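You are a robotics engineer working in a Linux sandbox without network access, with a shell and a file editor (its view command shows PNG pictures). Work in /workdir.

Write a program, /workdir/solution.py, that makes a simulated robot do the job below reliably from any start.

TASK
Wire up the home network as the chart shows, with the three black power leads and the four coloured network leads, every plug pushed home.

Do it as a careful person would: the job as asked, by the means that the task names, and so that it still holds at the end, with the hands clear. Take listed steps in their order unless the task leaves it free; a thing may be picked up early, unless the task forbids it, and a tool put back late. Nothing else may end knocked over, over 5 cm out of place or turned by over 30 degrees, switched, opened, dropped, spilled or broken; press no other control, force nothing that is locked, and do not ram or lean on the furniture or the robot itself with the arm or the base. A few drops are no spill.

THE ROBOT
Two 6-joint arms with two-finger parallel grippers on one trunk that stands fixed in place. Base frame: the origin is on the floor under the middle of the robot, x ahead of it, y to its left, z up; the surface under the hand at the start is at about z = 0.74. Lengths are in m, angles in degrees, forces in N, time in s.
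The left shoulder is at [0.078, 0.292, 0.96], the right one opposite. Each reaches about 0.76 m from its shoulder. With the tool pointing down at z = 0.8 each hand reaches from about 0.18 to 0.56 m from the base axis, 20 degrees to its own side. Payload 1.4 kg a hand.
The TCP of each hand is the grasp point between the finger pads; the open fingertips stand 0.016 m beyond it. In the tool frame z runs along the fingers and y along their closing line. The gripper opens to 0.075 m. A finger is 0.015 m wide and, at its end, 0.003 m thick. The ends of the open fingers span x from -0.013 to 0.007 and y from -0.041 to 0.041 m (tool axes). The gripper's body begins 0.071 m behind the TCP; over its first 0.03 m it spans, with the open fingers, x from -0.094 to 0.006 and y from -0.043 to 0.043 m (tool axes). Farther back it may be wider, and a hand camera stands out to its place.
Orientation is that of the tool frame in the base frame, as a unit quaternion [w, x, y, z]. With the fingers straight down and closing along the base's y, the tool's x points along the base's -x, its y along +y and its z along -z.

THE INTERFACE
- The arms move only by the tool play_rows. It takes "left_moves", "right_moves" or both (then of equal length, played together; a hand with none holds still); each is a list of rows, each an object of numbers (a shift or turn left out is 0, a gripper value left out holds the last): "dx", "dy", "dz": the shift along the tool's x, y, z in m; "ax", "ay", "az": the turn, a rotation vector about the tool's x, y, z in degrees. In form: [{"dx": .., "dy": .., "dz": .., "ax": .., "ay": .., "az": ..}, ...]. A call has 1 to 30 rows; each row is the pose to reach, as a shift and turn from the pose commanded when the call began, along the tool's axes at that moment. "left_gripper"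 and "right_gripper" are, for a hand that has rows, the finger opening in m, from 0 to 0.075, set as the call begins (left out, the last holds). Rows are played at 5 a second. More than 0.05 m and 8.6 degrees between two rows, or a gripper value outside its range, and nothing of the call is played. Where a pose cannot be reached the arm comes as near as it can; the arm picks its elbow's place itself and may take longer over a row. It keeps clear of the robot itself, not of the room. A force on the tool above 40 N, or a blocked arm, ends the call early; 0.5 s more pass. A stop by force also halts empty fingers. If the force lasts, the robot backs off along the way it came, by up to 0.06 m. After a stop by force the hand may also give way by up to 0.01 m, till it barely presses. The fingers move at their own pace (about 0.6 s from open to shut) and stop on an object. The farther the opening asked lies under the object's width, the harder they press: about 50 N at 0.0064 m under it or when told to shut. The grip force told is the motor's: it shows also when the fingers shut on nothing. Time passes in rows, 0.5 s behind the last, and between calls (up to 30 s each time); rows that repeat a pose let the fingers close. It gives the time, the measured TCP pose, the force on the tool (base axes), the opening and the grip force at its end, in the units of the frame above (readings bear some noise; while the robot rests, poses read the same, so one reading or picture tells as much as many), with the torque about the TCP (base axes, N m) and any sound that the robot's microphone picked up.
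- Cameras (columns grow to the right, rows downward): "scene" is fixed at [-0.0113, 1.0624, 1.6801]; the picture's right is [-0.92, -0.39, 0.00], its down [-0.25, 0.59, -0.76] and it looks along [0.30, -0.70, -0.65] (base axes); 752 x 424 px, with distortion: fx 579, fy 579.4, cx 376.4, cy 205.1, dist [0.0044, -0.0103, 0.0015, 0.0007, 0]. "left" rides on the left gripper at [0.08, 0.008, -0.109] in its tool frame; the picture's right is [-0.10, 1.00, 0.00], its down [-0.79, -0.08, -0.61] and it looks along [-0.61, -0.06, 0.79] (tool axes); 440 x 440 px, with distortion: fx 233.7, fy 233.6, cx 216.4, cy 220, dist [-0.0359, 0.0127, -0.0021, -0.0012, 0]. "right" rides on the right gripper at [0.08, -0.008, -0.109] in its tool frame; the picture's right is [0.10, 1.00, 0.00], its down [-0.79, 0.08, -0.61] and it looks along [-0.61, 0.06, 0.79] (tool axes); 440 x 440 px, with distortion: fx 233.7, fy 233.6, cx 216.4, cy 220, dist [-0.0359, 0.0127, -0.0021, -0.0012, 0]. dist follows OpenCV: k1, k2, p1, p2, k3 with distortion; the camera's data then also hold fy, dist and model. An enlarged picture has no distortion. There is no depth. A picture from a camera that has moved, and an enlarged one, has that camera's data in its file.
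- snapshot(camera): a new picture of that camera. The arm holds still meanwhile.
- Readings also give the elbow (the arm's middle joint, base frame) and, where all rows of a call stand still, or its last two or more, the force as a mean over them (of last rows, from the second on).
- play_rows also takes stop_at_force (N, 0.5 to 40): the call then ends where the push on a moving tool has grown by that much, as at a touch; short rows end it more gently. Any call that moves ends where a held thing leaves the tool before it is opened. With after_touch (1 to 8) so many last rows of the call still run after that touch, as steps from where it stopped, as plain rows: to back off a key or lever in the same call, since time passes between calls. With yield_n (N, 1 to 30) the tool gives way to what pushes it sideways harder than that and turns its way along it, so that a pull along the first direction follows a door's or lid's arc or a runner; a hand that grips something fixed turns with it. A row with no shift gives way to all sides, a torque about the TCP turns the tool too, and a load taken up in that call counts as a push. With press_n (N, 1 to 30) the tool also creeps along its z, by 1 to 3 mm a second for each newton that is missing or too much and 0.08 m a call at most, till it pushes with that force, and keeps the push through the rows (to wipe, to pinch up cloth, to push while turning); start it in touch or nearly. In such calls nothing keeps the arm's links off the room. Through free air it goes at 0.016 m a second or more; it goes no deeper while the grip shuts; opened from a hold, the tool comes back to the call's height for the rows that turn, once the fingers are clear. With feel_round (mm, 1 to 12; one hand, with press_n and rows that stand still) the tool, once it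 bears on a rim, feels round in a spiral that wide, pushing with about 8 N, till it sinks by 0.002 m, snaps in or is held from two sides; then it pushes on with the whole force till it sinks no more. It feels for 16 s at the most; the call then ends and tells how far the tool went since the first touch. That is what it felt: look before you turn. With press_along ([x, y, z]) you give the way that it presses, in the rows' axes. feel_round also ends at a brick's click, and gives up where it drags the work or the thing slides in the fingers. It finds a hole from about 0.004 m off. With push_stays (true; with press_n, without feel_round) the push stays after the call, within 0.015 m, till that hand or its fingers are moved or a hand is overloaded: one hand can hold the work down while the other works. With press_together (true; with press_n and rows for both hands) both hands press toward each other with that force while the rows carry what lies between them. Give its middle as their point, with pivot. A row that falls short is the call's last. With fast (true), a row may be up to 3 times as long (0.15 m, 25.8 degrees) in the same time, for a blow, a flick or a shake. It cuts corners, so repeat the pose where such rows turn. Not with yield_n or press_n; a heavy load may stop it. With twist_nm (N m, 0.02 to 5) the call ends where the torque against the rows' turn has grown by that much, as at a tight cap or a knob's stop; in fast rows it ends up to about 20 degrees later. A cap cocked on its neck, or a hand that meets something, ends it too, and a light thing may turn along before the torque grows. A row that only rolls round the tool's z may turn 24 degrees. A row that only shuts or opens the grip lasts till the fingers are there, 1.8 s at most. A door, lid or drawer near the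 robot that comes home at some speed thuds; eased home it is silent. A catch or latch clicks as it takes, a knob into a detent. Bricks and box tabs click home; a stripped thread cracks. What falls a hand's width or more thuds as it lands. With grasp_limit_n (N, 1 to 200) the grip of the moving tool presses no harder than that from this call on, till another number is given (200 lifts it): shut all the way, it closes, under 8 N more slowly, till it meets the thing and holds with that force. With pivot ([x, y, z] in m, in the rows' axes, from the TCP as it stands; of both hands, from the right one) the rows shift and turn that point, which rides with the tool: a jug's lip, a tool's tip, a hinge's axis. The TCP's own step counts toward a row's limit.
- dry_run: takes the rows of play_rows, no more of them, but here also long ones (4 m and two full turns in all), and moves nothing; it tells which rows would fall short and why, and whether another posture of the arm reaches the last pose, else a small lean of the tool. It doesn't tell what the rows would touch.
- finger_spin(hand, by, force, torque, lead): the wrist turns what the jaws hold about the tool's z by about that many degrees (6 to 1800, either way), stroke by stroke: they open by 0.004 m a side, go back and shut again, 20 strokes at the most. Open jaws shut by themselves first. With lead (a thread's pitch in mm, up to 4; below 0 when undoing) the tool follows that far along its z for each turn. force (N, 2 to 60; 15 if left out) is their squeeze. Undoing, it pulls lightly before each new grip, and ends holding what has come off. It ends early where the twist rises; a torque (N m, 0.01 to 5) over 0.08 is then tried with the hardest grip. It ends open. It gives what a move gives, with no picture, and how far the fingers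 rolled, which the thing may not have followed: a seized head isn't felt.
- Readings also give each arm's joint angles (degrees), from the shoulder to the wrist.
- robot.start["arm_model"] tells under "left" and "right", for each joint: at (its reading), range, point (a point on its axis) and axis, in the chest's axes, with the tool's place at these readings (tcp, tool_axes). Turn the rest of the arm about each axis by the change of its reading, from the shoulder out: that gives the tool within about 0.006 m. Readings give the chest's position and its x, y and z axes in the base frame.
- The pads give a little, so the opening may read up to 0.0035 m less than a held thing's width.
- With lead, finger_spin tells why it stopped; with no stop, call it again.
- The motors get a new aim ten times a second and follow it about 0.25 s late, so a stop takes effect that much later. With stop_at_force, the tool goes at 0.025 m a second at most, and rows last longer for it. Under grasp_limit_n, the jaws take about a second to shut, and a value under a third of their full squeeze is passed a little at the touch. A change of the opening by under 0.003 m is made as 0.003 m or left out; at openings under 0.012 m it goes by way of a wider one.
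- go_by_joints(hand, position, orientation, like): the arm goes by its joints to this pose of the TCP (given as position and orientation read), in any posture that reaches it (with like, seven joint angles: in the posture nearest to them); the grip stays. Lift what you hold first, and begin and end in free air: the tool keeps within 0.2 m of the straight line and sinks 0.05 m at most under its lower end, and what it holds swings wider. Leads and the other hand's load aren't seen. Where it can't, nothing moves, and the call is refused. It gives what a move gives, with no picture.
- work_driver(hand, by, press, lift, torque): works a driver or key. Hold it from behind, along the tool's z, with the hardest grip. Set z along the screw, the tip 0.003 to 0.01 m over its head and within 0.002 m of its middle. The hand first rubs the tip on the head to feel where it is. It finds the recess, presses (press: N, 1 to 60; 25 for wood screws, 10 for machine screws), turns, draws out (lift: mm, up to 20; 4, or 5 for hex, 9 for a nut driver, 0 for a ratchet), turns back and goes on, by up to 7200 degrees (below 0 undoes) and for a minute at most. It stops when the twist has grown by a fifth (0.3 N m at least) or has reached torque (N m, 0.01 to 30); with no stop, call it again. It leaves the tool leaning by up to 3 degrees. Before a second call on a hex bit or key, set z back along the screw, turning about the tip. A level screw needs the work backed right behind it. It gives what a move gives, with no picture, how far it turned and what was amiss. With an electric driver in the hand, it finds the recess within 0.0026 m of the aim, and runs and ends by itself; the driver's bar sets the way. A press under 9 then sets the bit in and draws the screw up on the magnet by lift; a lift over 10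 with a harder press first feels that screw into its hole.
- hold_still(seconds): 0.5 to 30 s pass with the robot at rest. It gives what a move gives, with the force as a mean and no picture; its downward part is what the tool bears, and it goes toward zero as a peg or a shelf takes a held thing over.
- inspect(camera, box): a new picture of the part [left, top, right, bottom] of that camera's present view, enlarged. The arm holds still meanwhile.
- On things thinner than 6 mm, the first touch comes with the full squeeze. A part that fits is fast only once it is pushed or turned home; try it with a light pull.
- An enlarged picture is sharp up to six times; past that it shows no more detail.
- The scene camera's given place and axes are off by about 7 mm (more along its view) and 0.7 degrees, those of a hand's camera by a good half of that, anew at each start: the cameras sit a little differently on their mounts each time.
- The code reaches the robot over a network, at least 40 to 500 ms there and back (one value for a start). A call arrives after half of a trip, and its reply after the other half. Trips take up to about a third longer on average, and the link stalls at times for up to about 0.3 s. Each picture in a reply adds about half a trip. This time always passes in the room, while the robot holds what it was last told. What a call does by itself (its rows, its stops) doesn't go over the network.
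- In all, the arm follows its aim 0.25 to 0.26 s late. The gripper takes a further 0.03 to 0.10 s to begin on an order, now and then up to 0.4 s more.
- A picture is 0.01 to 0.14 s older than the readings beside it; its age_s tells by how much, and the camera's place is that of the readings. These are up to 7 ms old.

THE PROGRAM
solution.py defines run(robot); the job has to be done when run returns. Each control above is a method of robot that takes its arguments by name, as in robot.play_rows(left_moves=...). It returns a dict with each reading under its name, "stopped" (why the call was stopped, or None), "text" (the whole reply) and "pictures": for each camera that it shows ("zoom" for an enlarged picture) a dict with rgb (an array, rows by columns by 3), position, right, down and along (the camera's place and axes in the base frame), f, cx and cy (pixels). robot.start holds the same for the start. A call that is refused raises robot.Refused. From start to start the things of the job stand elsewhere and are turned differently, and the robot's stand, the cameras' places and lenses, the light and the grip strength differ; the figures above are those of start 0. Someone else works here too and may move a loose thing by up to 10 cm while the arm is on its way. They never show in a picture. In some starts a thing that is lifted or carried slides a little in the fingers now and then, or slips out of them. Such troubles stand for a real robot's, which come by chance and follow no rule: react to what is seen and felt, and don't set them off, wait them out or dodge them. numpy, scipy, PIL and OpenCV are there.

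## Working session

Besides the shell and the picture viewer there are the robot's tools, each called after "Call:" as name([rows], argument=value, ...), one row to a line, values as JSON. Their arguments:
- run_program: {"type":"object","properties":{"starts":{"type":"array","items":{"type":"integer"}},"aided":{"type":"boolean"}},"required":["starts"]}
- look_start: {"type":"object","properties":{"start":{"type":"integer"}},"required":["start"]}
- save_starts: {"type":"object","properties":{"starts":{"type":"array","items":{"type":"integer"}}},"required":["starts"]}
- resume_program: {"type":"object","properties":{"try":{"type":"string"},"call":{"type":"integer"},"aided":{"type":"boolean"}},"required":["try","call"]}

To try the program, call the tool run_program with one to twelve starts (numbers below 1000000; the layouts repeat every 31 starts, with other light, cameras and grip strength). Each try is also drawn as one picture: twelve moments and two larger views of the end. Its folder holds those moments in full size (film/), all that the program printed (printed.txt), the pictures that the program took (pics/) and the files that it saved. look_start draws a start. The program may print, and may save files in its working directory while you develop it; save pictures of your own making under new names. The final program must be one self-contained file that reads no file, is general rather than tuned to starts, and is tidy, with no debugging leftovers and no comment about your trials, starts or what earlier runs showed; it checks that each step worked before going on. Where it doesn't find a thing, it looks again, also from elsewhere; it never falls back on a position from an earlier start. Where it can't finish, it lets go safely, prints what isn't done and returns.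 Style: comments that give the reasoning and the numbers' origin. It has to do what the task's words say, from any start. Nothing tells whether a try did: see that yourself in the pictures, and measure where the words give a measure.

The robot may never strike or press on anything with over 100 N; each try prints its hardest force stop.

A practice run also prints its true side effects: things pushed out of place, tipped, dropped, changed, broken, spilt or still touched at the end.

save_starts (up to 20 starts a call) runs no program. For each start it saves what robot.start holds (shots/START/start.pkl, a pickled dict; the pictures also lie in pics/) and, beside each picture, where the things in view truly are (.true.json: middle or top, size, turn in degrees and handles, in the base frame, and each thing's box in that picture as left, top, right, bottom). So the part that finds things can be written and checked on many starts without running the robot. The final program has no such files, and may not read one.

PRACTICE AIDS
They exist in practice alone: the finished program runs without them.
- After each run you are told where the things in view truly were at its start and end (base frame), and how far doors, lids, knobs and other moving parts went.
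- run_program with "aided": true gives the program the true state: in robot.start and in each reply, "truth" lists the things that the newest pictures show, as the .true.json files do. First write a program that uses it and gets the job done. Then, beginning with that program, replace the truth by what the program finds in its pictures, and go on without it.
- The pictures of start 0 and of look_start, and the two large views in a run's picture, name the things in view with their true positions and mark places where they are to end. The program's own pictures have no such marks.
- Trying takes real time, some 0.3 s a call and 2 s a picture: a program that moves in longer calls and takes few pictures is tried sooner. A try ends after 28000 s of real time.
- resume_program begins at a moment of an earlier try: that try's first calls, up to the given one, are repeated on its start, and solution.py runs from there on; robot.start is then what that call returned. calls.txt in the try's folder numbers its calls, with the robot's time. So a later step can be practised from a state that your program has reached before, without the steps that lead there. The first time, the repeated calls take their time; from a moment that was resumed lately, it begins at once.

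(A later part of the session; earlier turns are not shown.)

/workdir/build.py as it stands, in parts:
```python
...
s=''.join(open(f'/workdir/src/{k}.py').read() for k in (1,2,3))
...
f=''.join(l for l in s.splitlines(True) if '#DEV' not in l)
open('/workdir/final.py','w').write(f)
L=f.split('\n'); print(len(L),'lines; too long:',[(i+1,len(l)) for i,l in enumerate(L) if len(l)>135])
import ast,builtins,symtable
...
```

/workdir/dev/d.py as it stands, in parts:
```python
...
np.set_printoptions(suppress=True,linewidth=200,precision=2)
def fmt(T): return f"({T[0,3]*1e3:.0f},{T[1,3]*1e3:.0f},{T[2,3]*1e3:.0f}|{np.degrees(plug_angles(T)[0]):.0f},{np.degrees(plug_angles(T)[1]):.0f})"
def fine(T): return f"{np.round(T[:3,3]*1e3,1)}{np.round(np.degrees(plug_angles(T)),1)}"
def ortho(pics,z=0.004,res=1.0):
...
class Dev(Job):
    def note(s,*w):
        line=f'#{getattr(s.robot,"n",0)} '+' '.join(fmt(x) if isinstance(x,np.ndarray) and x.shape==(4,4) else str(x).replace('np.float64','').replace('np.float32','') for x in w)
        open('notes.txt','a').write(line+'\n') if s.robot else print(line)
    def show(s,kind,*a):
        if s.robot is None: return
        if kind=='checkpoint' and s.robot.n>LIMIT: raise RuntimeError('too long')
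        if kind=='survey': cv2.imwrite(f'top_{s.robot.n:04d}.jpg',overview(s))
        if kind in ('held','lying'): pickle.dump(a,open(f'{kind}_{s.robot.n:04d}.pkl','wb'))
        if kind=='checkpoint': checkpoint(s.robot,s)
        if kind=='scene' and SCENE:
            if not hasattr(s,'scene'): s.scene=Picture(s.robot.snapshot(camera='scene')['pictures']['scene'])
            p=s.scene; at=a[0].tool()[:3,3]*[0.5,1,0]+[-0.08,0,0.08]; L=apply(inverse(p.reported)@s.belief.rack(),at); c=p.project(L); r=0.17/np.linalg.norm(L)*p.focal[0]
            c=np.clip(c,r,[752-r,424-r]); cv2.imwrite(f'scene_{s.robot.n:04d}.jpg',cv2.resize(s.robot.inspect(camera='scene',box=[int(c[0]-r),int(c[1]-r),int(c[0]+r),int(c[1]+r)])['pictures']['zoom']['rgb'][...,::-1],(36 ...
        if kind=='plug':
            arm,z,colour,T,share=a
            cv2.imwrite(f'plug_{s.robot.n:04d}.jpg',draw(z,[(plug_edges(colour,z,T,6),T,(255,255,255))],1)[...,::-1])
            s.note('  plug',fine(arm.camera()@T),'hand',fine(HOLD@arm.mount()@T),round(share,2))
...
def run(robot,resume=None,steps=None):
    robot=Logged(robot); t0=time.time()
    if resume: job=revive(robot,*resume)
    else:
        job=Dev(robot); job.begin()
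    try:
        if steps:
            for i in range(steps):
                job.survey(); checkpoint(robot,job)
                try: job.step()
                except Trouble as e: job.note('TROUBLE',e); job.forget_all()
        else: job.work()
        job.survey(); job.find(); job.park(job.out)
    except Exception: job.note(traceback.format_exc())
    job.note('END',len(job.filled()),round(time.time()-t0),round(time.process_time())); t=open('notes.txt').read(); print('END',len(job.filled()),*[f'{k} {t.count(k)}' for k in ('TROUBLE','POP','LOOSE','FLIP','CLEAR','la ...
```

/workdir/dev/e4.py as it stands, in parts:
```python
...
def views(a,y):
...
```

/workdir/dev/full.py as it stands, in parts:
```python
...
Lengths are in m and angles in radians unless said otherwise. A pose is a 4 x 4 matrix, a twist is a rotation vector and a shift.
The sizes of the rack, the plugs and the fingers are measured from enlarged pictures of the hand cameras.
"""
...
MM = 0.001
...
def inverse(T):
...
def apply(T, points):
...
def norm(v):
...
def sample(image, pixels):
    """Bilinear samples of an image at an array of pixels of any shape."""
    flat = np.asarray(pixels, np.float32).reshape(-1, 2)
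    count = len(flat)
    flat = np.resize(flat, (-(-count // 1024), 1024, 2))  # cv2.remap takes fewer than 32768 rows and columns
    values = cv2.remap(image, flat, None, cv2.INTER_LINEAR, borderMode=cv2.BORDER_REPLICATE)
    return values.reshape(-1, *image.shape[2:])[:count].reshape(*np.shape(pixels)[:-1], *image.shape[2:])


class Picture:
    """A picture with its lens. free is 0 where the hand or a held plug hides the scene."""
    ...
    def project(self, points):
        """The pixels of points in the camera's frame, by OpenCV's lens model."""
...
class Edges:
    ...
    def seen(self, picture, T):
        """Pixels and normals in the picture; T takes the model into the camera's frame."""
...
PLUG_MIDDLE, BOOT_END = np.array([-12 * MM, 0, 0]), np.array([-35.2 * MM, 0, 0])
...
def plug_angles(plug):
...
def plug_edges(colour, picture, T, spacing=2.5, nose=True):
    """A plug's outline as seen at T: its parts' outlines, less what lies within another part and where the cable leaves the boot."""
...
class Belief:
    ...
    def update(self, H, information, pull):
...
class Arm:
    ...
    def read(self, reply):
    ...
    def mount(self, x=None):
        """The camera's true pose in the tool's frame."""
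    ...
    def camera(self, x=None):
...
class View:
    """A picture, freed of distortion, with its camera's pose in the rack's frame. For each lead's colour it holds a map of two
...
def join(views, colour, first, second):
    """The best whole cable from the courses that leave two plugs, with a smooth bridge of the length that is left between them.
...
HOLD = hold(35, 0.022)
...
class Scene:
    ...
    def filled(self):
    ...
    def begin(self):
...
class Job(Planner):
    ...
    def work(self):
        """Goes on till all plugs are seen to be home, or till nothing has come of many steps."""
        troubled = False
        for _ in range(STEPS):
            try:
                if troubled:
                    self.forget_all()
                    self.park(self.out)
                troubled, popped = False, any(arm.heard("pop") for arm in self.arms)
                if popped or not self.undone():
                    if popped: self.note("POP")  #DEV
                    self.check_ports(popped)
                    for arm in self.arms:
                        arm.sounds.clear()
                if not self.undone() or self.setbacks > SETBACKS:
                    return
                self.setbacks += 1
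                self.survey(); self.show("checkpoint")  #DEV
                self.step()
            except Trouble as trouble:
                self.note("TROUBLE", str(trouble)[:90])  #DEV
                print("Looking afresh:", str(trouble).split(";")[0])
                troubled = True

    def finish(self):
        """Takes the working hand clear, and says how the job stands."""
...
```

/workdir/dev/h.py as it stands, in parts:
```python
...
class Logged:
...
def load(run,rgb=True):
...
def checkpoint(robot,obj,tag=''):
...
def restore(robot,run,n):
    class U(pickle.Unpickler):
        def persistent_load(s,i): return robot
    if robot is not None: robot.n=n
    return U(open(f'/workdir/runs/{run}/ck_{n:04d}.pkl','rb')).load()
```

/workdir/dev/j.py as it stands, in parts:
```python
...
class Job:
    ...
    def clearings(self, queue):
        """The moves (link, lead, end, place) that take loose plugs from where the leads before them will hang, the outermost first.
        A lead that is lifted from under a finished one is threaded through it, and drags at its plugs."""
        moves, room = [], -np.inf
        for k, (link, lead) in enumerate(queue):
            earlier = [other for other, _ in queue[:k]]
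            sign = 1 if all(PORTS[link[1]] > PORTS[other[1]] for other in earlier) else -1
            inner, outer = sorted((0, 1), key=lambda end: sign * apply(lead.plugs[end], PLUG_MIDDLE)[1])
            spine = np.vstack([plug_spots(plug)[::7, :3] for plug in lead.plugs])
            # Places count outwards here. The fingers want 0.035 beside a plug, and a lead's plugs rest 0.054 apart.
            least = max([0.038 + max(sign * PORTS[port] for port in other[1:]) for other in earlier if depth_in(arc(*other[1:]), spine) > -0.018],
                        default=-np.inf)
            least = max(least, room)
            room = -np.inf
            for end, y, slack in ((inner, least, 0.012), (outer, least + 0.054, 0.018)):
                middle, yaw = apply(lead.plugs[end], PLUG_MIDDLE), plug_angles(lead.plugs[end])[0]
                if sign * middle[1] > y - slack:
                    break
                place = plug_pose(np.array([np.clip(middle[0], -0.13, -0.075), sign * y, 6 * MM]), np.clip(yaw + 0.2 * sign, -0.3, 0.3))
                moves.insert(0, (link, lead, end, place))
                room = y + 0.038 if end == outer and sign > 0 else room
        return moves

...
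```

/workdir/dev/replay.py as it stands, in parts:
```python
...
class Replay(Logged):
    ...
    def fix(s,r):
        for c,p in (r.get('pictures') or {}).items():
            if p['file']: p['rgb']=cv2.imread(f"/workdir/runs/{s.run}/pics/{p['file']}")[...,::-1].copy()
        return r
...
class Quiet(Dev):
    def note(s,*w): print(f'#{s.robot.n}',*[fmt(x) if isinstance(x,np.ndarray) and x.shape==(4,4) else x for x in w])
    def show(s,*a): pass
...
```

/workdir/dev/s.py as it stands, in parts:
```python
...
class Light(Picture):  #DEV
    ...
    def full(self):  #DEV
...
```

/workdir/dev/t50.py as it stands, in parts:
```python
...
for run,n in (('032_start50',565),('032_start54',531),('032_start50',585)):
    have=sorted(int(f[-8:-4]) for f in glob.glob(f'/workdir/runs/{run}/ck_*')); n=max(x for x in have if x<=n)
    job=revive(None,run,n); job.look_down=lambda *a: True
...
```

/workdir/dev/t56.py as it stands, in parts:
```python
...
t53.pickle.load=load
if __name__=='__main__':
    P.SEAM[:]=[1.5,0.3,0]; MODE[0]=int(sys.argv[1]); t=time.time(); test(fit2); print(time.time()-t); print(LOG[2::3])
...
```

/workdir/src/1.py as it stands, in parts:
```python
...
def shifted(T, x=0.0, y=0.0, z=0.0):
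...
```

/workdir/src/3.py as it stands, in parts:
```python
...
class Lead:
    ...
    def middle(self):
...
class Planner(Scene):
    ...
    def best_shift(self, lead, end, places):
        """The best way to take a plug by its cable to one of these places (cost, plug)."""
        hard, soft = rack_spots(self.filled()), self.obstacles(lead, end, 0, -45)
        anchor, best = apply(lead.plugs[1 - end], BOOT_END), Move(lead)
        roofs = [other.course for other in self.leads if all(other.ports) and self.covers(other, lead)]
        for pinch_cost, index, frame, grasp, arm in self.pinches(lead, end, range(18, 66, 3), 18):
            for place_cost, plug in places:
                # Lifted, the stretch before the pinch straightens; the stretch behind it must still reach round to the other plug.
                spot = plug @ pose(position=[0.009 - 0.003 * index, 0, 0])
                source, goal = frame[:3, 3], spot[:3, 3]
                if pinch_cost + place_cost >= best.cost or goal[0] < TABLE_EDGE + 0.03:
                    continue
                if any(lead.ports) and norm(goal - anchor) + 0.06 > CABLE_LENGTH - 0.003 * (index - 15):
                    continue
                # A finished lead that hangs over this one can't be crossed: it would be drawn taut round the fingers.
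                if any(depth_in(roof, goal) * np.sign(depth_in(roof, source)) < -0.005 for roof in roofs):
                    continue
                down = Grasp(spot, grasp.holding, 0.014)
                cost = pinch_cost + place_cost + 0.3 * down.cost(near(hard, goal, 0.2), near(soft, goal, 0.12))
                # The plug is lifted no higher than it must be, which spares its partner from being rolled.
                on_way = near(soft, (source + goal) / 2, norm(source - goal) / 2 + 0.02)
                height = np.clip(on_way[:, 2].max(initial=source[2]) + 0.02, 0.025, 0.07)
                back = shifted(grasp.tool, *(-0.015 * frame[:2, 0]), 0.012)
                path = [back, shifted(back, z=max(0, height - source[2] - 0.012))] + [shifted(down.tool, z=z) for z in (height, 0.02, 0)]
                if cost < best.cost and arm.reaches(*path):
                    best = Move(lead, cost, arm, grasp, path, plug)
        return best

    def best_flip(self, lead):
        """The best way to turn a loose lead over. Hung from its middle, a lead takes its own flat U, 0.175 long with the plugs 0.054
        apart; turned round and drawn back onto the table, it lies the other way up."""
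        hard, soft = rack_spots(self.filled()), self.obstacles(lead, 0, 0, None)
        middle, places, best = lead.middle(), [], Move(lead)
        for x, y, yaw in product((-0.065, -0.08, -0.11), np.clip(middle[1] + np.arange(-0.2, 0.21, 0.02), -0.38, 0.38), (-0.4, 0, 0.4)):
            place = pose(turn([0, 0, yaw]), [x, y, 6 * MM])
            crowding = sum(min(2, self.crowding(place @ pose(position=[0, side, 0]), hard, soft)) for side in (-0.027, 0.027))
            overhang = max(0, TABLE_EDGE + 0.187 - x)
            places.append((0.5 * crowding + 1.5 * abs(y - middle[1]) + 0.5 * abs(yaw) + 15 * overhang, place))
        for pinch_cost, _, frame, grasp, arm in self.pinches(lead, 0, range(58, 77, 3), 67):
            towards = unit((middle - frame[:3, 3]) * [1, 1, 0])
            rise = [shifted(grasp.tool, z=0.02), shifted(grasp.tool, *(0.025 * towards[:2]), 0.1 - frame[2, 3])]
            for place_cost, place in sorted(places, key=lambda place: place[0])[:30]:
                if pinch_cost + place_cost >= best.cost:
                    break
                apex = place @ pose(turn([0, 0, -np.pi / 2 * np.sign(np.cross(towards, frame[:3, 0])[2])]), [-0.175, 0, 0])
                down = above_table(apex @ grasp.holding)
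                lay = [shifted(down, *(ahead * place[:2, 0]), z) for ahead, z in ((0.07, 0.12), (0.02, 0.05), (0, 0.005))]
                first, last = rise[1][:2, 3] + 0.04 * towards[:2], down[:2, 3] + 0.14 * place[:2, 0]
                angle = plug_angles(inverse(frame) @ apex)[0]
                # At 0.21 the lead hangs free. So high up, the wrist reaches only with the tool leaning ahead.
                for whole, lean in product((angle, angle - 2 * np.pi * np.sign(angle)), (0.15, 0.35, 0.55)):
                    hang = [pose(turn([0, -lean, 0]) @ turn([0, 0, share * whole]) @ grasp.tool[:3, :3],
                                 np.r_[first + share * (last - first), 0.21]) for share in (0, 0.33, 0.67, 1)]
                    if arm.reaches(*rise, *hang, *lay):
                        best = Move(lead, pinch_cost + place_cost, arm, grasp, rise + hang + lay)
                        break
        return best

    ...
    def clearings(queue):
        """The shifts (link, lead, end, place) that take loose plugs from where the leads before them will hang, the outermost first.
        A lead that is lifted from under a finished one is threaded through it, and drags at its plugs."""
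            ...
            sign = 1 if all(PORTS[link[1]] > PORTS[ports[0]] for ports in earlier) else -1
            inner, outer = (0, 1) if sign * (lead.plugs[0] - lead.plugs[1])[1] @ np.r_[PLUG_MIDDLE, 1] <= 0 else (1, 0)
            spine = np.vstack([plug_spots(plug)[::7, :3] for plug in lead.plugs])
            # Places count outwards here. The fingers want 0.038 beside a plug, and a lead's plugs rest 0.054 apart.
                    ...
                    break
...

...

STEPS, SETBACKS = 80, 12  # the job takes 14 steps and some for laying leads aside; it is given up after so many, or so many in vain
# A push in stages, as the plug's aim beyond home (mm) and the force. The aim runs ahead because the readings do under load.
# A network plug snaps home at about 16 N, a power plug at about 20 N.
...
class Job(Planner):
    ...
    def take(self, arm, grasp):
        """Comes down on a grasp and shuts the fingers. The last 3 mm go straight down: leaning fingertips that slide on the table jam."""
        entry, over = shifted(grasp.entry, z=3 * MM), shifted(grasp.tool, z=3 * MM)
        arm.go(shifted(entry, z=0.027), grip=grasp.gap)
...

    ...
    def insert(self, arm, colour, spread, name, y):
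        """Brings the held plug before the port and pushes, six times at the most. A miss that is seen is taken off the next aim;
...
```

```bash
cd /workdir; cat > dev/w.py <<'EOF'
"""Development wrapper for full.py: notes, pictures, checkpoints."""
import full
from full import *
from h import Logged, checkpoint, restore, load
import pickle, time, glob, os, traceback
LIMIT=3000
np.set_printoptions(suppress=True,linewidth=200,precision=2)
class Light: pass
def lighten(picture,camera):
    p=Picture.__new__(Picture); p.__dict__.update(rgb=picture.rgb,focal=picture.focal,centre=picture.centre,dist=picture.dist,free=picture.free.astype(np.uint8),camera=camera,reported=picture.reported); return p
full.lighten=lighten
def _get(s):
    d={k:v for k,v in s.__dict__.items() if k not in('smooth','log')}; d['free']=d['free'].astype(np.uint8); d['rgb']=cv2.imencode('.png',d['rgb'])[1]; return d
def _set(s,d):
    s.__dict__.update(d); s.rgb=cv2.imdecode(d['rgb'],1); s.free=s.free.astype(np.float32); s.smooth=cv2.GaussianBlur(s.rgb.astype(np.float32)+12,(0,0),0.7); s.log=np.log(s.smooth)
Picture.__getstate__=_get; Picture.__setstate__=_set
import zlib
View.__getstate__=lambda s:zlib.compress(pickle.dumps(s.__dict__),1)
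View.__setstate__=lambda s,d:s.__dict__.update(pickle.loads(zlib.decompress(d)))
def fmt(T): return f"({T[0,3]*1e3:.0f},{T[1,3]*1e3:.0f},{T[2,3]*1e3:.0f}|{np.degrees(plug_angles(T)[0]):.0f},{np.degrees(plug_angles(T)[1]):.0f})"
def fine(T): return f"{np.round(T[:3,3]*1e3,1)}{np.round(np.degrees(plug_angles(T)),1)}"
def ortho(pics,z=0.004,res=1.0):
    X,Y=np.meshgrid(np.arange(40,-340,-res)*MM,np.arange(480,-480,-res)*MM,indexing='ij'); P=np.dstack([X,Y,0*X+z]); out=np.zeros(X.shape+(3,),np.float32); best=np.full(X.shape,1e9)
    for p in pics:
        L=apply(inverse(p.camera),P); px=p.project(L); d=np.linalg.norm(L,axis=2)+10*~(sample(p.free.astype(np.float32),px)>0.99)
        m=d<best; out[m]=sample(p.rgb,px)[m]; best[m]=d[m]
    return (255*(out/255)**0.75).astype(np.uint8)
def px(P): return np.c_[480-np.atleast_2d(P)[:,1]*1e3,40-np.atleast_2d(P)[:,0]*1e3].round().astype(np.int32)
def overview(job):
    im=ortho([v.picture for v in job.views.values()])[...,::-1].copy()
    for l in job.leads:
        for T,port in zip(l.plugs,l.ports):
            u,v=px(apply(T,[[0,0,0],[-0.035,0,0]])); cv2.arrowedLine(im,tuple(v),tuple(u),(255,255,0) if port else (255,255,255),1)
        for q in px(l.course[::2]): im[max(q[1],0):q[1]+1,max(q[0],0):q[0]+1]=(255,0,255) if l.colour=='black' else (255,255,255)
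    return im
def draw(p,edges,T):
    im=(255*(p.rgb/255)**0.7).astype(np.uint8).copy()
    for x,y in edges.seen(p,T)[0]: cv2.circle(im,(int(round(x)),int(round(y))),1,(255,255,255),-1)
    return im
class Dev(Job):
    def __init__(s,robot): s.robot=robot; super().__init__(robot)
    def note(s,*w):
        line=f'#{getattr(s.robot,"n",0)} '+' '.join(fmt(x) if isinstance(x,np.ndarray) and x.shape==(4,4) else str(x).replace('np.float64','').replace('np.float32','') for x in w)
        open('notes.txt','a').write(line+'\n') if s.robot else print(line)
    def show(s,kind,*a):
        if s.robot is None: return
        if kind=='checkpoint' and s.robot.n>LIMIT: raise RuntimeError('too long')
        if kind=='survey': cv2.imwrite(f'top_{s.robot.n:04d}.jpg',overview(s))
        if kind in ('held','lying'): pickle.dump(a,open(f'{kind}_{s.robot.n:04d}.pkl','wb'))
        if kind=='checkpoint': checkpoint(s.robot,s)
        if kind=='plug':
            arm,z,colour,T,share=a
            cv2.imwrite(f'plug_{s.robot.n:04d}.jpg',draw(z,plug_edges(colour,z,T,6),T)[...,::-1])
            s.note('  plug',fine(arm.camera()@T),'hand',fine(HOLD@arm.mount()@T),round(share,2))
def revive(robot,run,n):
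    job=restore(robot,run,n); job.__class__=Dev; return job
def run(robot,resume=None):
    robot=Logged(robot); t0=time.time()
    job=revive(robot,*resume) if resume else Dev(robot)
    try:
        if not resume: job.begin()
        job.work()
    except Exception: job.note(traceback.format_exc())
    job.finish()
    job.note('END',len(job.filled()),round(time.time()-t0),round(time.process_time())); t=open('notes.txt').read(); print('END',len(job.filled()),*[f'{k} {t.count(k)}' for k in ('TROUBLE','POP','LOOSE','FLIP','CLEAR','laid','failed','Traceback') if k in t])
EOF
cat > dev/smoke.py <<'EOF'
from w import *
import sys
class Replay(Logged):
    Refused=KeyError
    def __init__(s,run,n):
        s.__dict__.update(L=load('/workdir/runs/'+run,False),n=n,run=run,worst=0); s.start=s.fix(s.L[0][2])
    def fix(s,r):
        r=dict(r); r['pictures']={c:dict(p) for c,p in (r.get('pictures') or {}).items()}
        for c,p in r['pictures'].items():
            if p['file']: p['rgb']=cv2.imread(f"/workdir/runs/{s.run}/pics/{p['file']}")[...,::-1].copy()
        return r
    def __getattr__(s,name):
        def call(**kw):
            s.n+=1; nm,kw0,r=s.L[s.n]
            assert nm==name,(s.n,nm,name)
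            for k in kw:
                if k.endswith('_moves'):
                    d=np.array(list(kw[k][-1].values()))-np.array(list(kw0[k][-1].values()))
                    if np.abs(d[:3]).max()>0.002 or np.abs(d[3:]).max()>1 or len(kw[k])!=len(kw0[k]): print('  diff',s.n,np.round(d[:3]*1e3,1),np.round(d[3:],1),len(kw[k]),len(kw0[k]))
                elif kw[k]!=kw0.get(k): print('  diff',s.n,k,kw[k],kw0.get(k))
            return s.fix(r)
        return call
class Quiet(Dev):
    def note(s,*w): print(f'#{s.robot.n}',*[fmt(x) if isinstance(x,np.ndarray) and x.shape==(4,4) else x for x in w])
    def show(s,*a): pass
def replay(run,n):
    have=sorted(int(f[-8:-4]) for f in glob.glob(f'/workdir/runs/{run}/ck_*')); n=max(x for x in have if x<=n)
    r=Replay(run,n); job=revive(r,run,n); job.__class__=Quiet; return job
if __name__=='__main__':
    job=Quiet(Replay(sys.argv[1],0)); job.begin(); job.work()
EOF
python build.py; ls runs | tail -12; cd dev; timeout 500 python smoke.py $(ls ../runs | tail -1) 2>&1 | head -70
```

```text
2060 lines; too long: [(1632, 137), (1642, 136), (1795, 138)]
unused ['run']
037_start62
037_start64
037_start65
037_start66
037_start67
037_start69
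037_start70
037_start72
037_start73
037_start74
037_start75
037_start76
#24 calibrated 3 5 [ 0.53  0.02  0.74 -0.  ]
#47 calibrated 3 5 [0.54 0.04 0.74 0.03]
#75   latch 3 0 0.95
  diff 78 box [164, 70, 254, 160] [165, 71, 255, 161]
#78   latch 0 2 0.94
#82   latch -3 1 0.95
#85   latch 6 0 0.95
#85 CLEAR red modem LAN 0.0 (-59,351,6|17,0) (-64,400,6|17,-0) left 0.0
#96 shut 0.0027 [ 0.4  0.7 -0.4] [0.1 0.  1.4]
#98 laid 0.0027
#106 CLEAR red modem LAN 0.03 (-45,299,6|0,-0) (-63,344,6|12,-0) left 0.03
  diff 107 [-17.    1.7   2.7] [0.1 0.  2.1] 9 9
  diff 109 [-17.3   0.1   1.2] [ 0.  -0.   2.1] 2 2
  diff 110 [-17.3   0.1   1.2] [ 0.  -0.   2.1] 2 2
  diff 111 [-10.9   0.4 -10.1] [-0.1  0.   1.3] 2 4
  diff 112 [-10.9   0.3  -7.8] [ 0.  -0.   1.3] 2 2
  diff 113 [-10.9   0.3  -7.8] [ 0.  -0.   1.3] 2 2
  diff 114 [-17.3   0.1  -1.5] [ 0.1 -0.   2.1] 5 2
  diff 114 stop_at_force 20 None
  diff 115 [-10.3  -0.3  -1.4] [ 0.  -0.1  1.3] 2 3
  diff 116 [-10.3  -0.5  -1.3] [ 0.1 -0.1  1.3] 2 3
  diff 117 [-25.5 -36.6  19.9] [ 0.4 -0.1  8.7] 2 8
  diff 118 [-17.9 -24.2  -6.8] [ 0.4 -0.2  5.9] 2 3
  diff 119 [-18.1 -24.6   0.7] [ 0.2 -0.3  5.8] 2 3
  diff 120 [-12.  -25.5  93.5] [ 0.  -0.2  5.9] 2 4
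  diff 121 [-110.7    5.2  166.4] [-0.7  5.3 -6.8] 3 8
  diff 123 [ 89.4 -83.7 -55.3] [ 1.  16.1 -0.4] 3 8
  diff 123 left_gripper 0.0745 0.075
Traceback (most recent call last):
  File "/workdir/dev/full.py", line 2034, in step
    self.carry_cable(move)
    ~~~~~~~~~~~~~~~~^^^^^^
  File "/workdir/dev/full.py", line 1834, in carry_cable
    self.take(arm, grasp)
    ~~~~~~~~~^^^^^^^^^^^^
  File "/workdir/dev/full.py", line 1819, in take
    arm.settle(grasp.tool, (3, 2.5, 0.7), 5)
    ~~~~~~~~~~^^^^^^^^^^^^^^^^^^^^^^^^^^^^^^
  File "/workdir/dev/full.py", line 860, in settle
    self.go(nudge(tool, -0.6 * miss, tool[:3, 3]))
    ~~~~~~~^^^^^^^^^^^^^^^^^^^^^^^^^^^^^^^^^^^^^^^
  File "/workdir/dev/full.py", line 832, in go
    self.play(goals + goals[-1:], **options)
    ~~~~~~~~~^^^^^^^^^^^^^^^^^^^^^^^^^^^^^^^
  File "/workdir/dev/full.py", line 816, in play
    reply = self.ask(self.robot.play_rows, **options)
  File "/workdir/dev/full.py", line 732, in ask
    reply = control(**arguments)
  File "/workdir/dev/smoke.py", line 15, in call
    assert nm==name,(s.n,nm,name)
           ^^^^^^^^
AssertionError: (122, 'snapshot', 'play_rows')

During handling of the above exception, another exception occurred:

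Traceback (most recent call last):
  File "/workdir/dev/smoke.py", line 30, in <module>
    job=Quiet(Replay(sys.argv[1],0)); job.begin(); job.work()
                                                   ~~~~~~~~^^
  File "/workdir/dev/full.py", line 2064, in work
    self.step()
    ~~~~~~~~~^^
  File "/workdir/dev/full.py", line 2041, in step
    self.let_go(move.arm)
    ~~~~~~~~~~~^^^^^^^^^^
  File "/workdir/dev/full.py", line 1828, in let_go
    arm.go(shifted(here, -back / 6, 0, 0.03), shifted(here, -back, 0, max(0.06, TRAVEL_Z - here[2, 3])))
    ~~~~~~^^^^^^^^^^^^^^^^^^^^^^^^^^^^^^^^^^^^^^^^^^^^^^^^^^^^^^^^^^^^^^^^^^^^^^^^^^^^^^^^^^^^^^^^^^^^^^
  File "/workdir/dev/full.py", line 832, in go
    self.play(goals + goals[-1:], **options)
```

```bash
cd /workdir; R=$(ls runs | tail -1); head -30 runs/$R/notes.txt | cut -c1-200; df -h /workdir | tail -1; du -sh runs
```

```text
#24 calibrated 3 5 [ 0.53  0.02  0.74 -0.  ]
#47 calibrated 3 5 [0.54 0.04 0.74 0.03]
#75   plug [-59.6 350.5   6.1][16.9  0.  -0.1] hand [ 14.    3.8 -74.5][19.3 23.8 -8.3] 0.96
#75   latch 3 0 0.95
#78   plug [-80.6  22.6   6.5][ 4.7 -0.5  2. ] hand [ 11.8  -0.3 -73.6][ 5.5 24.5 -0.2] 0.94
#78   latch 0 2 0.94
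#82   plug [ -43.3 -196.1    5.9][ 0.3 -0.3 -0.2] hand [ 15.5  -3.4 -74.5][-0.  24.9 -0.7] 0.96
#82   latch -3 1 0.95
#85   plug [ -74.7 -309.     5.8][-28.6  -2.   -0.2] hand [  9.9  -5.7 -75.6][-30.3  19.7  12.4] 0.96
#85   latch 6 0 0.96
#85 CLEAR red modem LAN 0.0 (-59,351,6|17,0) (-64,400,6|17,-0) left 0.0
#96 shut 0.0027 [ 0.4  0.7 -0.4] [0.1 0.  1.4]
#98 laid 0.0027
#106 CLEAR red modem LAN 0.07 (-45,300,6|1,0) (-63,345,6|13,-0) left 0.07
#116 shut 0.003 [ 0.2  1.1 -0.2] [ 0.2 -0.5  3. ]
#118 laid 0.003
#126 CLEAR black modem 9V 0.03 (-50,248,6|8,-0) (-64,308,6|17,-0) left 0.03
#138 shut 0.0018 [ 1.8 -1.8 -0.2] [-3.5  0.4  7.4]
#140 laid 0.0018
#150 CLEAR black modem 9V 0.0 (-41,194,6|2,0) (-63,253,6|13,-0) left 0.0
#163 shut 0.0018 [ 0.7 -0.8  1. ] [-4.6  1.   8.5]
#165 laid 0.0018
#173 CLEAR black router 12V 0.0 (-58,145,6|8,0) (-64,186,6|17,-0) left 0.0
#181 shut 0.0015 [-0.6 -0.3  0.1] [-0.7  0.1 -0.2]
#183 laid 0.0015
#193 CLEAR black router 12V 0.0 (-51,92,6|7,0) (-64,132,6|17,-0) left 0.0
#205 shut 0.0015 [ 1.5 -1.3 -0.4] [ 1.6 -1.8  3.7]
#207 laid 0.0015
#215 CLEAR yellow router LAN2 0.0 (-83,21,6|3,0) (-83,54,6|14,-0) left 0.0
#224 shut 0.0027 [-0.4 -0.8 -0.5] [1.3 0.1 1.2]
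/dev/vda        252G   26G   56G  32% /
25G	runs
```

```bash
cd /workdir; cat > /tmp/e.py <<'EOF'
def sub(f,a,b):
    s=open(f).read(); assert s.count(a)==1,(s.count(a),a); open(f,'w').write(s.replace(a,b))
f='/workdir/src/3.py'
sub(f,'''            inner, outer = (0, 1) if sign * (lead.plugs[0] - lead.plugs[1])[1] @ np.r_[PLUG_MIDDLE, 1] <= 0 else (1, 0)
''','''            inner, outer = sorted((0, 1), key=lambda end: sign * apply(lead.plugs[end], PLUG_MIDDLE)[1])
''')
sub(f,'''                path = [back, shifted(back, z=max(0, height - source[2] - 0.012))] + [shifted(down.tool, z=z) for z in (height, 0.02, 0)]
''','''                path = [back, shifted(back, z=max(0, height - source[2] - 0.012))]
                path += [shifted(down.tool, z=z) for z in (height, 0.02, 0)]
''')
sub(f,'''        for x, y, yaw in product((-0.065, -0.08, -0.11), np.clip(middle[1] + np.arange(-0.2, 0.21, 0.02), -0.38, 0.38), (-0.4, 0, 0.4)):
''','''        along = np.clip(middle[1] + np.arange(-0.2, 0.21, 0.02), -0.38, 0.38)
        for x, y, yaw in product((-0.065, -0.08, -0.11), along, (-0.4, 0, 0.4)):
''')
sub(f,'''STEPS, SETBACKS = 80, 12  # the job takes 14 steps and some for laying leads aside; it is given up after so many, or so many in vain
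''','''STEPS, SETBACKS = 80, 12  # the job is 14 steps and a dozen for laying leads aside; it is given up after so many, or so many in vain
''')
sub(f,'''        """Comes down on a grasp and shuts the fingers. The last 3 mm go straight down: leaning fingertips that slide on the table jam."""
''','''        """Comes down on a grasp and shuts the fingers. The last 3 mm go straight down: fingertips that slide on the table jam."""
''')
EOF
python /tmp/e.py; python build.py; cat > solution.py <<'EOF'
import sys
sys.path.insert(0, "/workdir/dev")
from w import run
EOF
du -sh runs/* | sort -k2 | awk '{print $1,$2}' | sed 's/_start.*//' | awk '{c[$2]++} END{for(k in c) printf "%s:%d ",k,c[k]}'; echo; rm -rf runs/00* runs/01* runs/02*; df -h /workdir | tail -1
```

```text
2062 lines; too long: []
unused ['run']
runs/033:1 runs/024:1 runs/015:8 runs/006:2 runs/034:1 runs/025:1 runs/016:1 runs/007:1 runs/035:1 runs/026:2 runs/017:6 runs/008:1 runs/036:1 runs/027:8 runs/018:12 runs/009:1 runs/037:12 runs/028:1 runs/029:1 runs/010:1 runs/020:10 runs/011:1 runs/002:1 runs/030:12 runs/021:1 runs/012:1 runs/031:2 runs/022:1 runs/013:1 runs/004:1 runs/032:12 runs/023:6 runs/014:1 runs/005:1 
/dev/vda        252G   16G   66G  20% /
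```

Call:
run_program(starts=[86,68])

```text
start 86: the program ran to its end; ended at 1300 s after 971 calls; force stops 0; side effects: none; picture: runs/038_start86/film.png
truly, at the start (base frame, m): network lead middle [0.348, 0.253, 0.745]; network plug middle [0.438, 0.307, 0.746], turned -72.0 degrees; network plug middle [0.455, 0.269, 0.746], turned -70.0 degrees; power lead middle [0.378, 0.206, 0.743]; power plug middle [0.483, 0.18, 0.746], turned -114.0 degrees; power plug middle [0.455, 0.134, 0.746], turned -116.0 degrees; power lead middle [0.407, 0.092, 0.743]; power plug middle [0.511, 0.126, 0.746], turned -91.0 degrees; power plug middle [0.509, 0.072, 0.746], turned -92.0 degrees; network lead middle [0.348, 0.024, 0.743]; network plug middle [0.456, 0.011, 0.746], turned -111.0 degrees; network plug middle [0.436, -0.039, 0.746], turned -111.0 degrees; power lead middle [0.389, -0.074, 0.743]; power plug middle [0.494, -0.094, 0.746], turned -115.0 degrees; power plug middle [0.471, -0.143, 0.746], turned -115.0 degrees; network lead middle [0.334, -0.181, 0.743]
truly, at the end (base frame, m): network lead middle [0.448, 0.22, 0.771]; network plug middle [0.546, 0.151, 0.785], turned -90.0 degrees; power lead middle [0.465, 0.132, 0.774]; power plug middle [0.545, 0.014, 0.785], turned -90.0 degrees; power lead middle [0.46, 0.078, 0.77]; power plug middle [0.545, -0.024, 0.785], turned -90.0 degrees; network lead middle [0.462, -0.045, 0.772]; network plug middle [0.547, 0.069, 0.785], turned -90.0 degrees; network plug middle [0.546, -0.157, 0.785], turned -91.0 degrees; power lead middle [0.445, -0.09, 0.764]; power plug middle [0.545, -0.062, 0.785], turned -89.0 degrees; power plug middle [0.545, -0.119, 0.785], turned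 -89.0 degrees; network lead middle [0.449, -0.263, 0.766]; network plug middle [0.546, -0.195, 0.785], turned -90.0 degrees; network plug middle [0.546, -0.334, 0.785], turned -90.0 degrees; network lead middle [0.444, -0.261, 0.769]
All seven leads are plugged in as the chart shows.
END 14 CLEAR 8 laid 8

start 68: the program ran to its end; ended at 2594 s after 1812 calls; force stops 0; side effects: none; picture: runs/038_start68/film.png
truly, at the start (base frame, m): network lead middle [0.405, 0.259, 0.763]; network plug middle [0.488, 0.324, 0.75], turned -142.0 degrees; network plug middle [0.506, 0.275, 0.748], turned 12.0 degrees; power lead middle [0.402, 0.289, 0.746]; power plug middle [0.491, 0.228, 0.747], turned -138.0 degrees; power plug middle [0.447, 0.194, 0.746], turned -138.0 degrees; power lead middle [0.383, 0.04, 0.743]; power plug middle [0.453, 0.119, 0.746], turned -55.0 degrees; power plug middle [0.485, 0.075, 0.746], turned -55.0 degrees; network lead middle [0.398, -0.008, 0.754]; network plug middle [0.503, 0.016, 0.746], turned -106.0 degrees; network plug middle [0.488, -0.035, 0.746], turned -106.0 degrees; power lead middle [0.306, -0.045, 0.743]; power plug middle [0.408, -0.014, 0.746], turned -85.0 degrees; power plug middle [0.411, -0.068, 0.746], turned -89.0 degrees; network lead middle [0.397, -0.266, 0.743]
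truly, at the end (base frame, m): network lead middle [0.449, 0.222, 0.769]; network plug middle [0.547, 0.292, 0.785], turned -90.0 degrees; network plug middle [0.546, 0.151, 0.785], turned -90.0 degrees; power lead middle [0.495, 0.136, 0.778]; power plug middle [0.544, 0.252, 0.784], turned -43.0 degrees; power plug middle [0.545, 0.014, 0.785], turned -90.0 degrees; power lead middle [0.459, 0.083, 0.774]; power plug middle [0.545, 0.191, 0.785], turned -89.0 degrees; power plug middle [0.545, -0.024, 0.785], turned -91.0 degrees; network lead middle [0.467, -0.049, 0.779]; network plug middle [0.546, 0.068, 0.785], turned -89.0 degrees; network plug middle [0.546, -0.157, 0.785], turned -91.0 degrees; power lead middle [0.444, -0.095, 0.764]; power plug middle [0.544, -0.062, 0.784], turned -90.0 degrees; power plug middle [0.544, -0.119, 0.785], turned -89.0 degrees; network lead middle [0.449, -0.264, 0.766]
Looking afresh: stopped in row 3 (left hand): the force on the tool changed by as much as was asked
Looking afresh: the fingers didn't shut on the cable
Looking afresh: the fingers didn't shut on the cable
Looking afresh: the fingers didn't shut on the cable
Looking afresh: the fingers didn't shut on the cable
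Looking afresh: the fingers didn't shut on the cable
Looking afresh: a black plug isn't where it was seen
Looking afresh: the fingers didn't shut on the cable
Looking afresh: the fingers didn't shut on the cable
Looking afresh: a black plug isn't where it was seen
Looking afresh: the fingers didn't shut on the cable
Looking afresh: a black plug isn't where it was seen
Looking afresh: a black plug isn't where it was seen
Looking afresh: the fingers didn't shut on the plug's sides
Looking afresh: the fingers didn't shut on the cable
All seven leads are plugged in as the chart shows.
END 14 TROUBLE 15 FLIP 5 CLEAR 4 laid 7 failed 6
```

View /workdir/runs/038_start68/film.png

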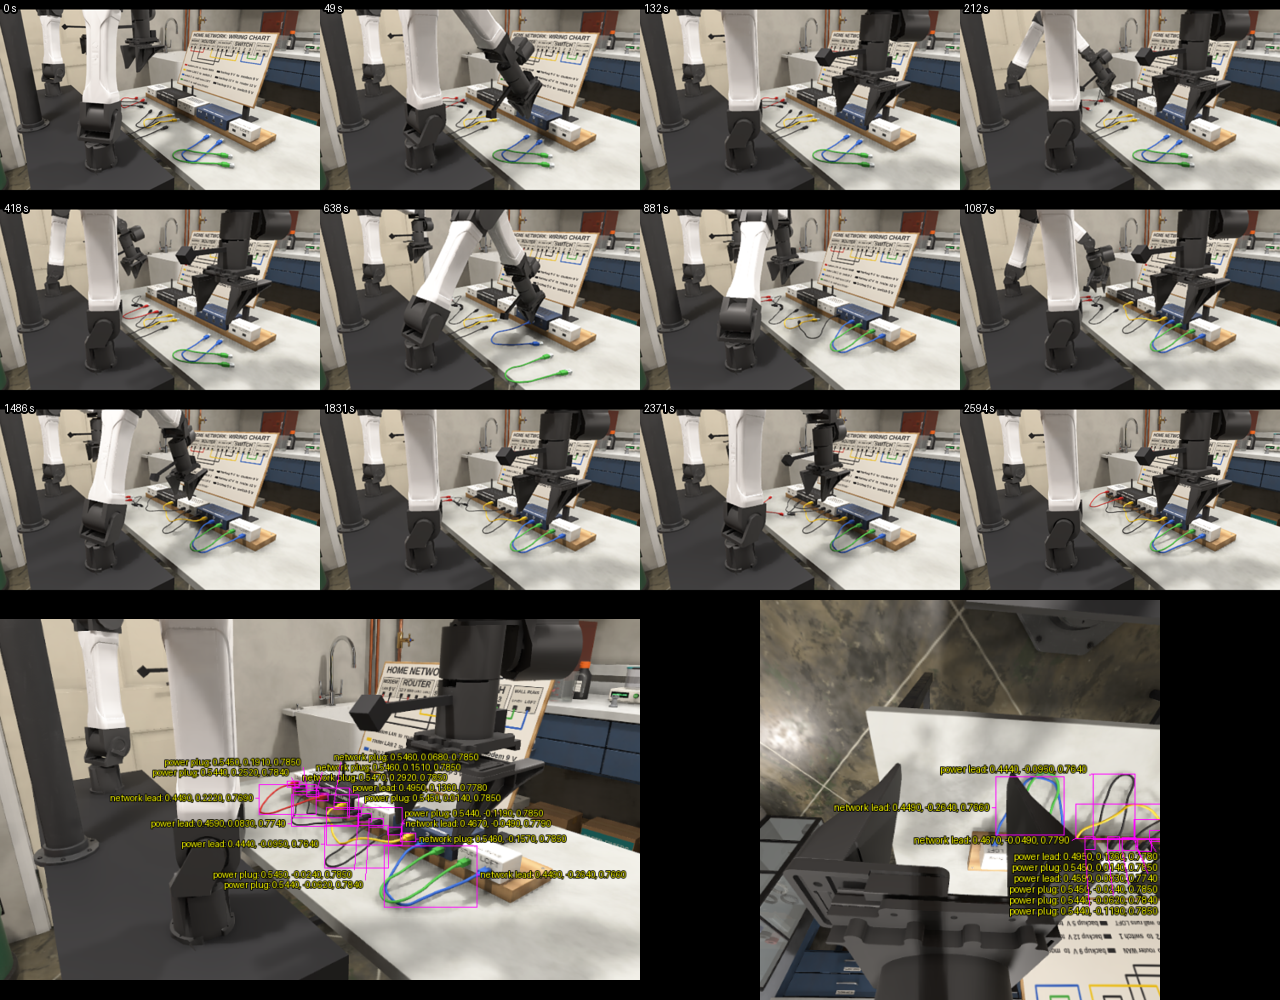

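```bash
cd /workdir; cat dev/brief.py; cat dev/tops.py; python dev/brief.py 038_start68 | cut -c1-170
```

```text
import sys,re
# compact notes: python brief.py run [from] [to]
run=sys.argv[1]; a=int(sys.argv[2]) if len(sys.argv)>2 else 0; b=int(sys.argv[3]) if len(sys.argv)>3 else 99999
out=''
for l in open(f'/workdir/runs/{run}/notes.txt'):
    if not l.startswith('#'): out+='\n'+l.rstrip(); continue
    n=int(l.split()[0][1:]); w=l.split()[1:]
    if not a<=n<=b or not w: continue
    k=w[0]
    if k=='PLAN':
        m=re.match(r'#\d+ PLAN (\w+) (\w+ \w+) (\w+) (\S+) (\S+) other (\S+)',l); out+=f'\n{n} {m[1]} {m[2]} {m[3][0]} {m[4]} {m[5]}'+('' if ',45|' in m[6] else ' o'+m[6])
    elif k=='push': out+=' HOME' if w[1]=='HOME' else f' miss{w[2]}'
    elif k=='shift': out+=' shift '+' '.join(re.sub(r'[\[\].]','',x) if i>1 else x for i,x in enumerate(w[1:]))
    elif k=='CLEAR': out+=f'\n{n} '+' '.join(w)
    elif k=='tip': out+=' tip'+''.join(' '.join(w[1:]).split('[ '))
    elif k=='laid': out+=' laid'
    elif k=='shut': out+=f' g{float(w[1])*1e3:.1f}'
    elif k=='TROUBLE': out+=f' !{n} '+' '.join(w[1:])[:60]
    elif k in('FLIP','DRAG','POP','LOOSE','END','SWING','Traceback'): out+=f'\n{n} '+' '.join(w)
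    elif k=='find' and w[1]=='black': out+=f'\n  (find {" ".join(w[2:])})'
print(out.replace('  ',' '))
import cv2,sys,glob
sys.path.insert(0,'/workdir')
from mont import mont
# tops.py ymax ymin cols scale run:n,n,... 
a,b=480-int(sys.argv[1]),480-int(sys.argv[2]); ims=[];ls=[]
for arg in sys.argv[5:]:
    run,ns=arg.split(':'); have=sorted(int(f[-8:-4]) for f in glob.glob(f'/workdir/runs/{run}/top_*'))
    for n in map(int,ns.split(',')):
        k=max([h for h in have if h<=n] or have[:1]); ims.append(cv2.imread(f'/workdir/runs/{run}/top_{k:04d}.jpg')[:320,a:b]); ls.append(f'{run[9:]}:{k}')
mont(ims,int(sys.argv[3]),'/workdir/tmp/a.png',float(sys.argv[4]),ls)

88 FLIP red []
88 FLIP best_flip 0.24 left [-188. 264. 65.] [-240. 363. 23.] g2.7 laid
116 FLIP red ['black']
119 black modem 9V l 0.42 (-73,273,6|70,-3) o(-96,232,7|-97,0) g10.8 tip[-3.5 -1.7] miss8 tip[0.5 0.7] miss16 tip4. -1.9] miss8 tip[0.3 0.1] miss16 tip[0.1 0. ] miss16 ti
294 FLIP red []
294 FLIP best_flip 0.59 left [-203. 397. 18.] [-240. 152. 23.] g3.3 laid
322 CLEAR red modem LAN 0.11 (-70,213,6|13,-2) (-70,400,6|17,-0) left 0.11 g3.0 laid
348 CLEAR red modem LAN 0.17 (-102,151,7|-50,-4) (-98,338,6|-17,-0) left 0.17 g3.0 laid
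374 CLEAR black router 12V 0.0 (-65,99,6|27,0) (-65,132,6|17,-0) left 0.0 g1.5 laid
396 CLEAR green switch 3 0.05 (-133,-358,6|-44,0) (-119,-409,6|-17,-0) right 0.05 g3.0 laid
421 blue switch 2 r 0.0 (-52,-197,6|10,1) o(-42,-252,6|9,-0) g12.9 HOME
467 blue wall LOFT r 0.0 (-61,-261,6|-36,1) g12.9 HOME
514 green switch 3 r 0.0 (-93,-327,6|-11,0) o(-118,-409,6|-20,0) g12.9 HOME
562 green wall STUDY r 0.0 (-134,-376,7|-73,2) g12.9 HOME
604 black switch 5V r 0.15 (-133,-46,6|1,-1) o(-137,8,6|6,-2) g10.8 HOME
648 black backup 5V r 0.39 (-132,15,6|51,-15) g11.1 HOME
694 yellow router LAN2 l 0.0 (-44,37,6|-13,-1) o(-61,-16,6|-19,1) g12.9 HOME
747 yellow switch 1 r 0.0 (-63,-10,6|-49,1) g12.9 HOME
797 black router 12V l 0.0 (-111,202,7|42,1) o(-64,132,6|20,1) g11.1 HOME
 (find [(1.6), (1.27)] 0.06)
 (find [(1.69), (1.21)] 0.01)
869 black backup 12V l 0.0 (-57,130,6|-20,-1) g10.8 HOME
915 black modem 9V l 2.5 (-99,332,7|83,3) o(-100,220,6|-89,-0) shift 0.29 left -106 238 31 022 -197 300 18 g0.0 !926 the fingers didn't shut on the cable
952 black modem 9V l 4.13 (-100,220,6|-88,0) o(-135,256,6|154,-3) shift 0.48 left -128 327 55 034 -184 292 18 g0.0 !964 the fingers didn't shut on the cable
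994 black modem 9V l 2.51 (-98,333,6|82,1) o(-100,220,7|-88,1) shift 2.12 left -90 233 19 06 -168 321 19 g0.0 !1003 the fingers didn't shut on the cable
1033 black backup 9V l 3.11 (-99,332,6|83,1) o(-101,222,6|-88,-1) shift 0.95 left -117 245 39 047 -185 95 18 g0.0 !1044 the fingers didn't shut on the cable
1074 black modem 9V l 2.53 (-99,332,7|81,-0) o(-99,220,6|-86,-0) shift 0.53 left -108 255 27 028 -219 301 18 g0.0 !1088 the fingers didn't shut on the cable
1118 black backup 9V l 2.54 (-99,332,6|81,-1) o(-99,221,6|-88,0) !1126 a black plug isn't where it was seen
1156 black modem 9V l 3.33 (-98,332,6|81,-1) o(-99,219,7|-87,-1) shift 2.25 left -109 236 22 022 -148 398 18 g0.0 !1166 the fingers didn't shut on the cable
1192 black modem 9V l 5.93 (-98,296,8|112,2) o(-72,224,6|-68,-1) shift 2.37 left -70 240 19 043 -228 158 19 g0.0 !1202 the fingers didn't shut on the cable !1232 a black 
1262 black modem 9V l 3.61 (-97,332,6|87,-4) o(-70,221,6|-69,0) shift 1.9 left -105 282 29 147 -205 305 19 g0.0 !1273 the fingers didn't shut on the cable
1303 black backup 9V l 0.5 (-68,221,7|-68,1) o(-107,231,8|-72,-16) g10.8 HOME
 (find [(1.01)] 0.1)
 (find [(0.97)] 0.06)
1383 black modem 9V l 0.4 (-119,78,28|-3,-3) !1391 a black plug isn't where it was seen
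 (find [(1.03)] 0.1) !1421 a black plug isn't where it was seen
 (find [(0.96)] 0.05)
 (find [(0.98)] 0.05)
1475 black modem 9V l 0.78 (-118,78,28|-3,-4) shift 0.42 left -162 80 39 004 -101 127 18 g2.1 laid
 (find [(1.21)] 0.09)
 (find [(0.96)] 0.01)
1528 black modem 9V l 1.21 (-123,73,32|-68,11) shift 2.25 left -138 118 35 015 -117 198 19 g1.8 !1544 the fingers didn't shut on the plug's sides
 (find [(1.17)] 0.01)
 (find [(1.1)] 0.26)
1595 black modem 9V l 3.8 (-64,84,7|-80,-8) shift 0.65 left -97 103 56 027 -168 78 18 g0.0 !1606 the fingers didn't shut on the cable
 (find [(1.16)] 0.23)
1636 black modem 9V l 0.46 (-105,91,8|-32,-2) g10.8 HOME
1689 red modem LAN l 0.0 (-78,392,6|41,-0) o(-149,120,6|-65,0) g12.9 HOME
1735 red router WAN l 0.0 (-148,129,6|-78,2) g12.9 HOME
1812 END 14 1870 351
```

```bash
cd /workdir; rm -f tmp/a.png; python dev/tops.py 450 -50 3 0.9 038_start68:88,119,294,322,421,915,1303,1383,1528,1595,1636,1812; sed -n '/^#119 /,/^#294/p' runs/038_start68/notes.txt | cut -c1-200
```

```text
#119   plug [-73.4 273.1   6.3][70.  -3.2 -2.9] hand [  4.3   1.5 -79.8][ 69.8   5.5 -26.4] 0.68
#119 PLAN black modem 9V left 0.42 (-73,273,6|70,-3) other (-96,232,7|-97,0)
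#122   plug [-74.  273.    7.1][71.7  2.2 -0.1] hand [  2.1   1.3 -88.5][2.2 5.8 0. ] 0.65
#125   plug [-74.1 273.3   6.5][71.9  2.   0.4] hand [ -1.6  -0.5 -35.2][0.3 0.  0.3] 0.56
#125 grasp 0 0.022 0.0 0.12
#134 shut 0.0108 [-0.4  2.2 -0.1] [-1.1  0.3  4.2]
#137   plug [-118.9  272.8   71.3][  0.1 -31.8  -0.1] hand [-4.2  0.1 -0.4][ 0.  -1.4  0.1] 0.81
#156   seen share 0.86
#156   tip [-3.5 -1.7]
#156 push failed 8 [-12.1, -0.5, -2.3] [[-6.9, -1.2, 0.5]] [-6.9, -1.2, 0.5] [-17.5  -2.5   0.8]
#173   seen share 0.84
#173   tip [0.5 0.7]
#175 push failed 16 [-11.1, 2.0, -0.3] [[-6.8, 1.8, 1.4]] [-2.4, 1.6, 3.5] [-20.6  -2.6   0.2]
#179   plug [-116.9  275.7   70.8][  0.6 -32.    0.7] hand [-4.1  0.3 -0.8][ 0.6 -3.   0.1] 0.91
#198   seen share 0.88
#198   tip [ 4.  -1.9]
#198 push failed 8 [-11.7, 2.6, -2.8] [[-8.7, 4.5, -0.2]] [-8.7, 4.5, -0.2] [-10.3   0.8   2. ]
#215   seen share 0.87
#215   tip [0.3 0.1]
#217 push failed 16 [-11.2, -0.6, 0.0] [[-7.2, 1.5, 1.4]] [-3.3, 2.7, 2.4] [-16.4   1.1   4.1]
#221   plug [-118.5  273.9   72.2][  0.7 -30.    0.8] hand [-4.4  0.4 -0.6][ 0.9 -2.4  0.3] 0.81
#240   seen share 0.88
#240   tip [0.1 0. ]
#242 push failed 16 [-10.9, -1.3, -0.6] [[-7.9, 0.6, 1.6]] [-2.7, 2.4, 3.0] [-17.6  -0.5   1.8]
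#256   seen share 0.82
#256   tip [-3.3  0.1]
#256 push failed 8 [-11.2, 0.6, -0.1] [[-6.6, -1.5, 1.2]] [-6.6, -1.5, 1.2] [-11.5  -0.1   1.9]
#261 TROUBLE stopped in row 3 (left hand): the force on the tool changed by as much as was asked; the c
#291   plug [-58.9 285.2   6.3][-40.7   0.1   0.1] hand [ 13.2  -7.9 -75.4][-43.   19.1  17.4] 0.87
#294   plug [-173.9  217.9    6.8][-77.5   1.7   1.6] hand [ -0.8 -10.1 -79.5][-79.    6.7  25.8] 0.97
```

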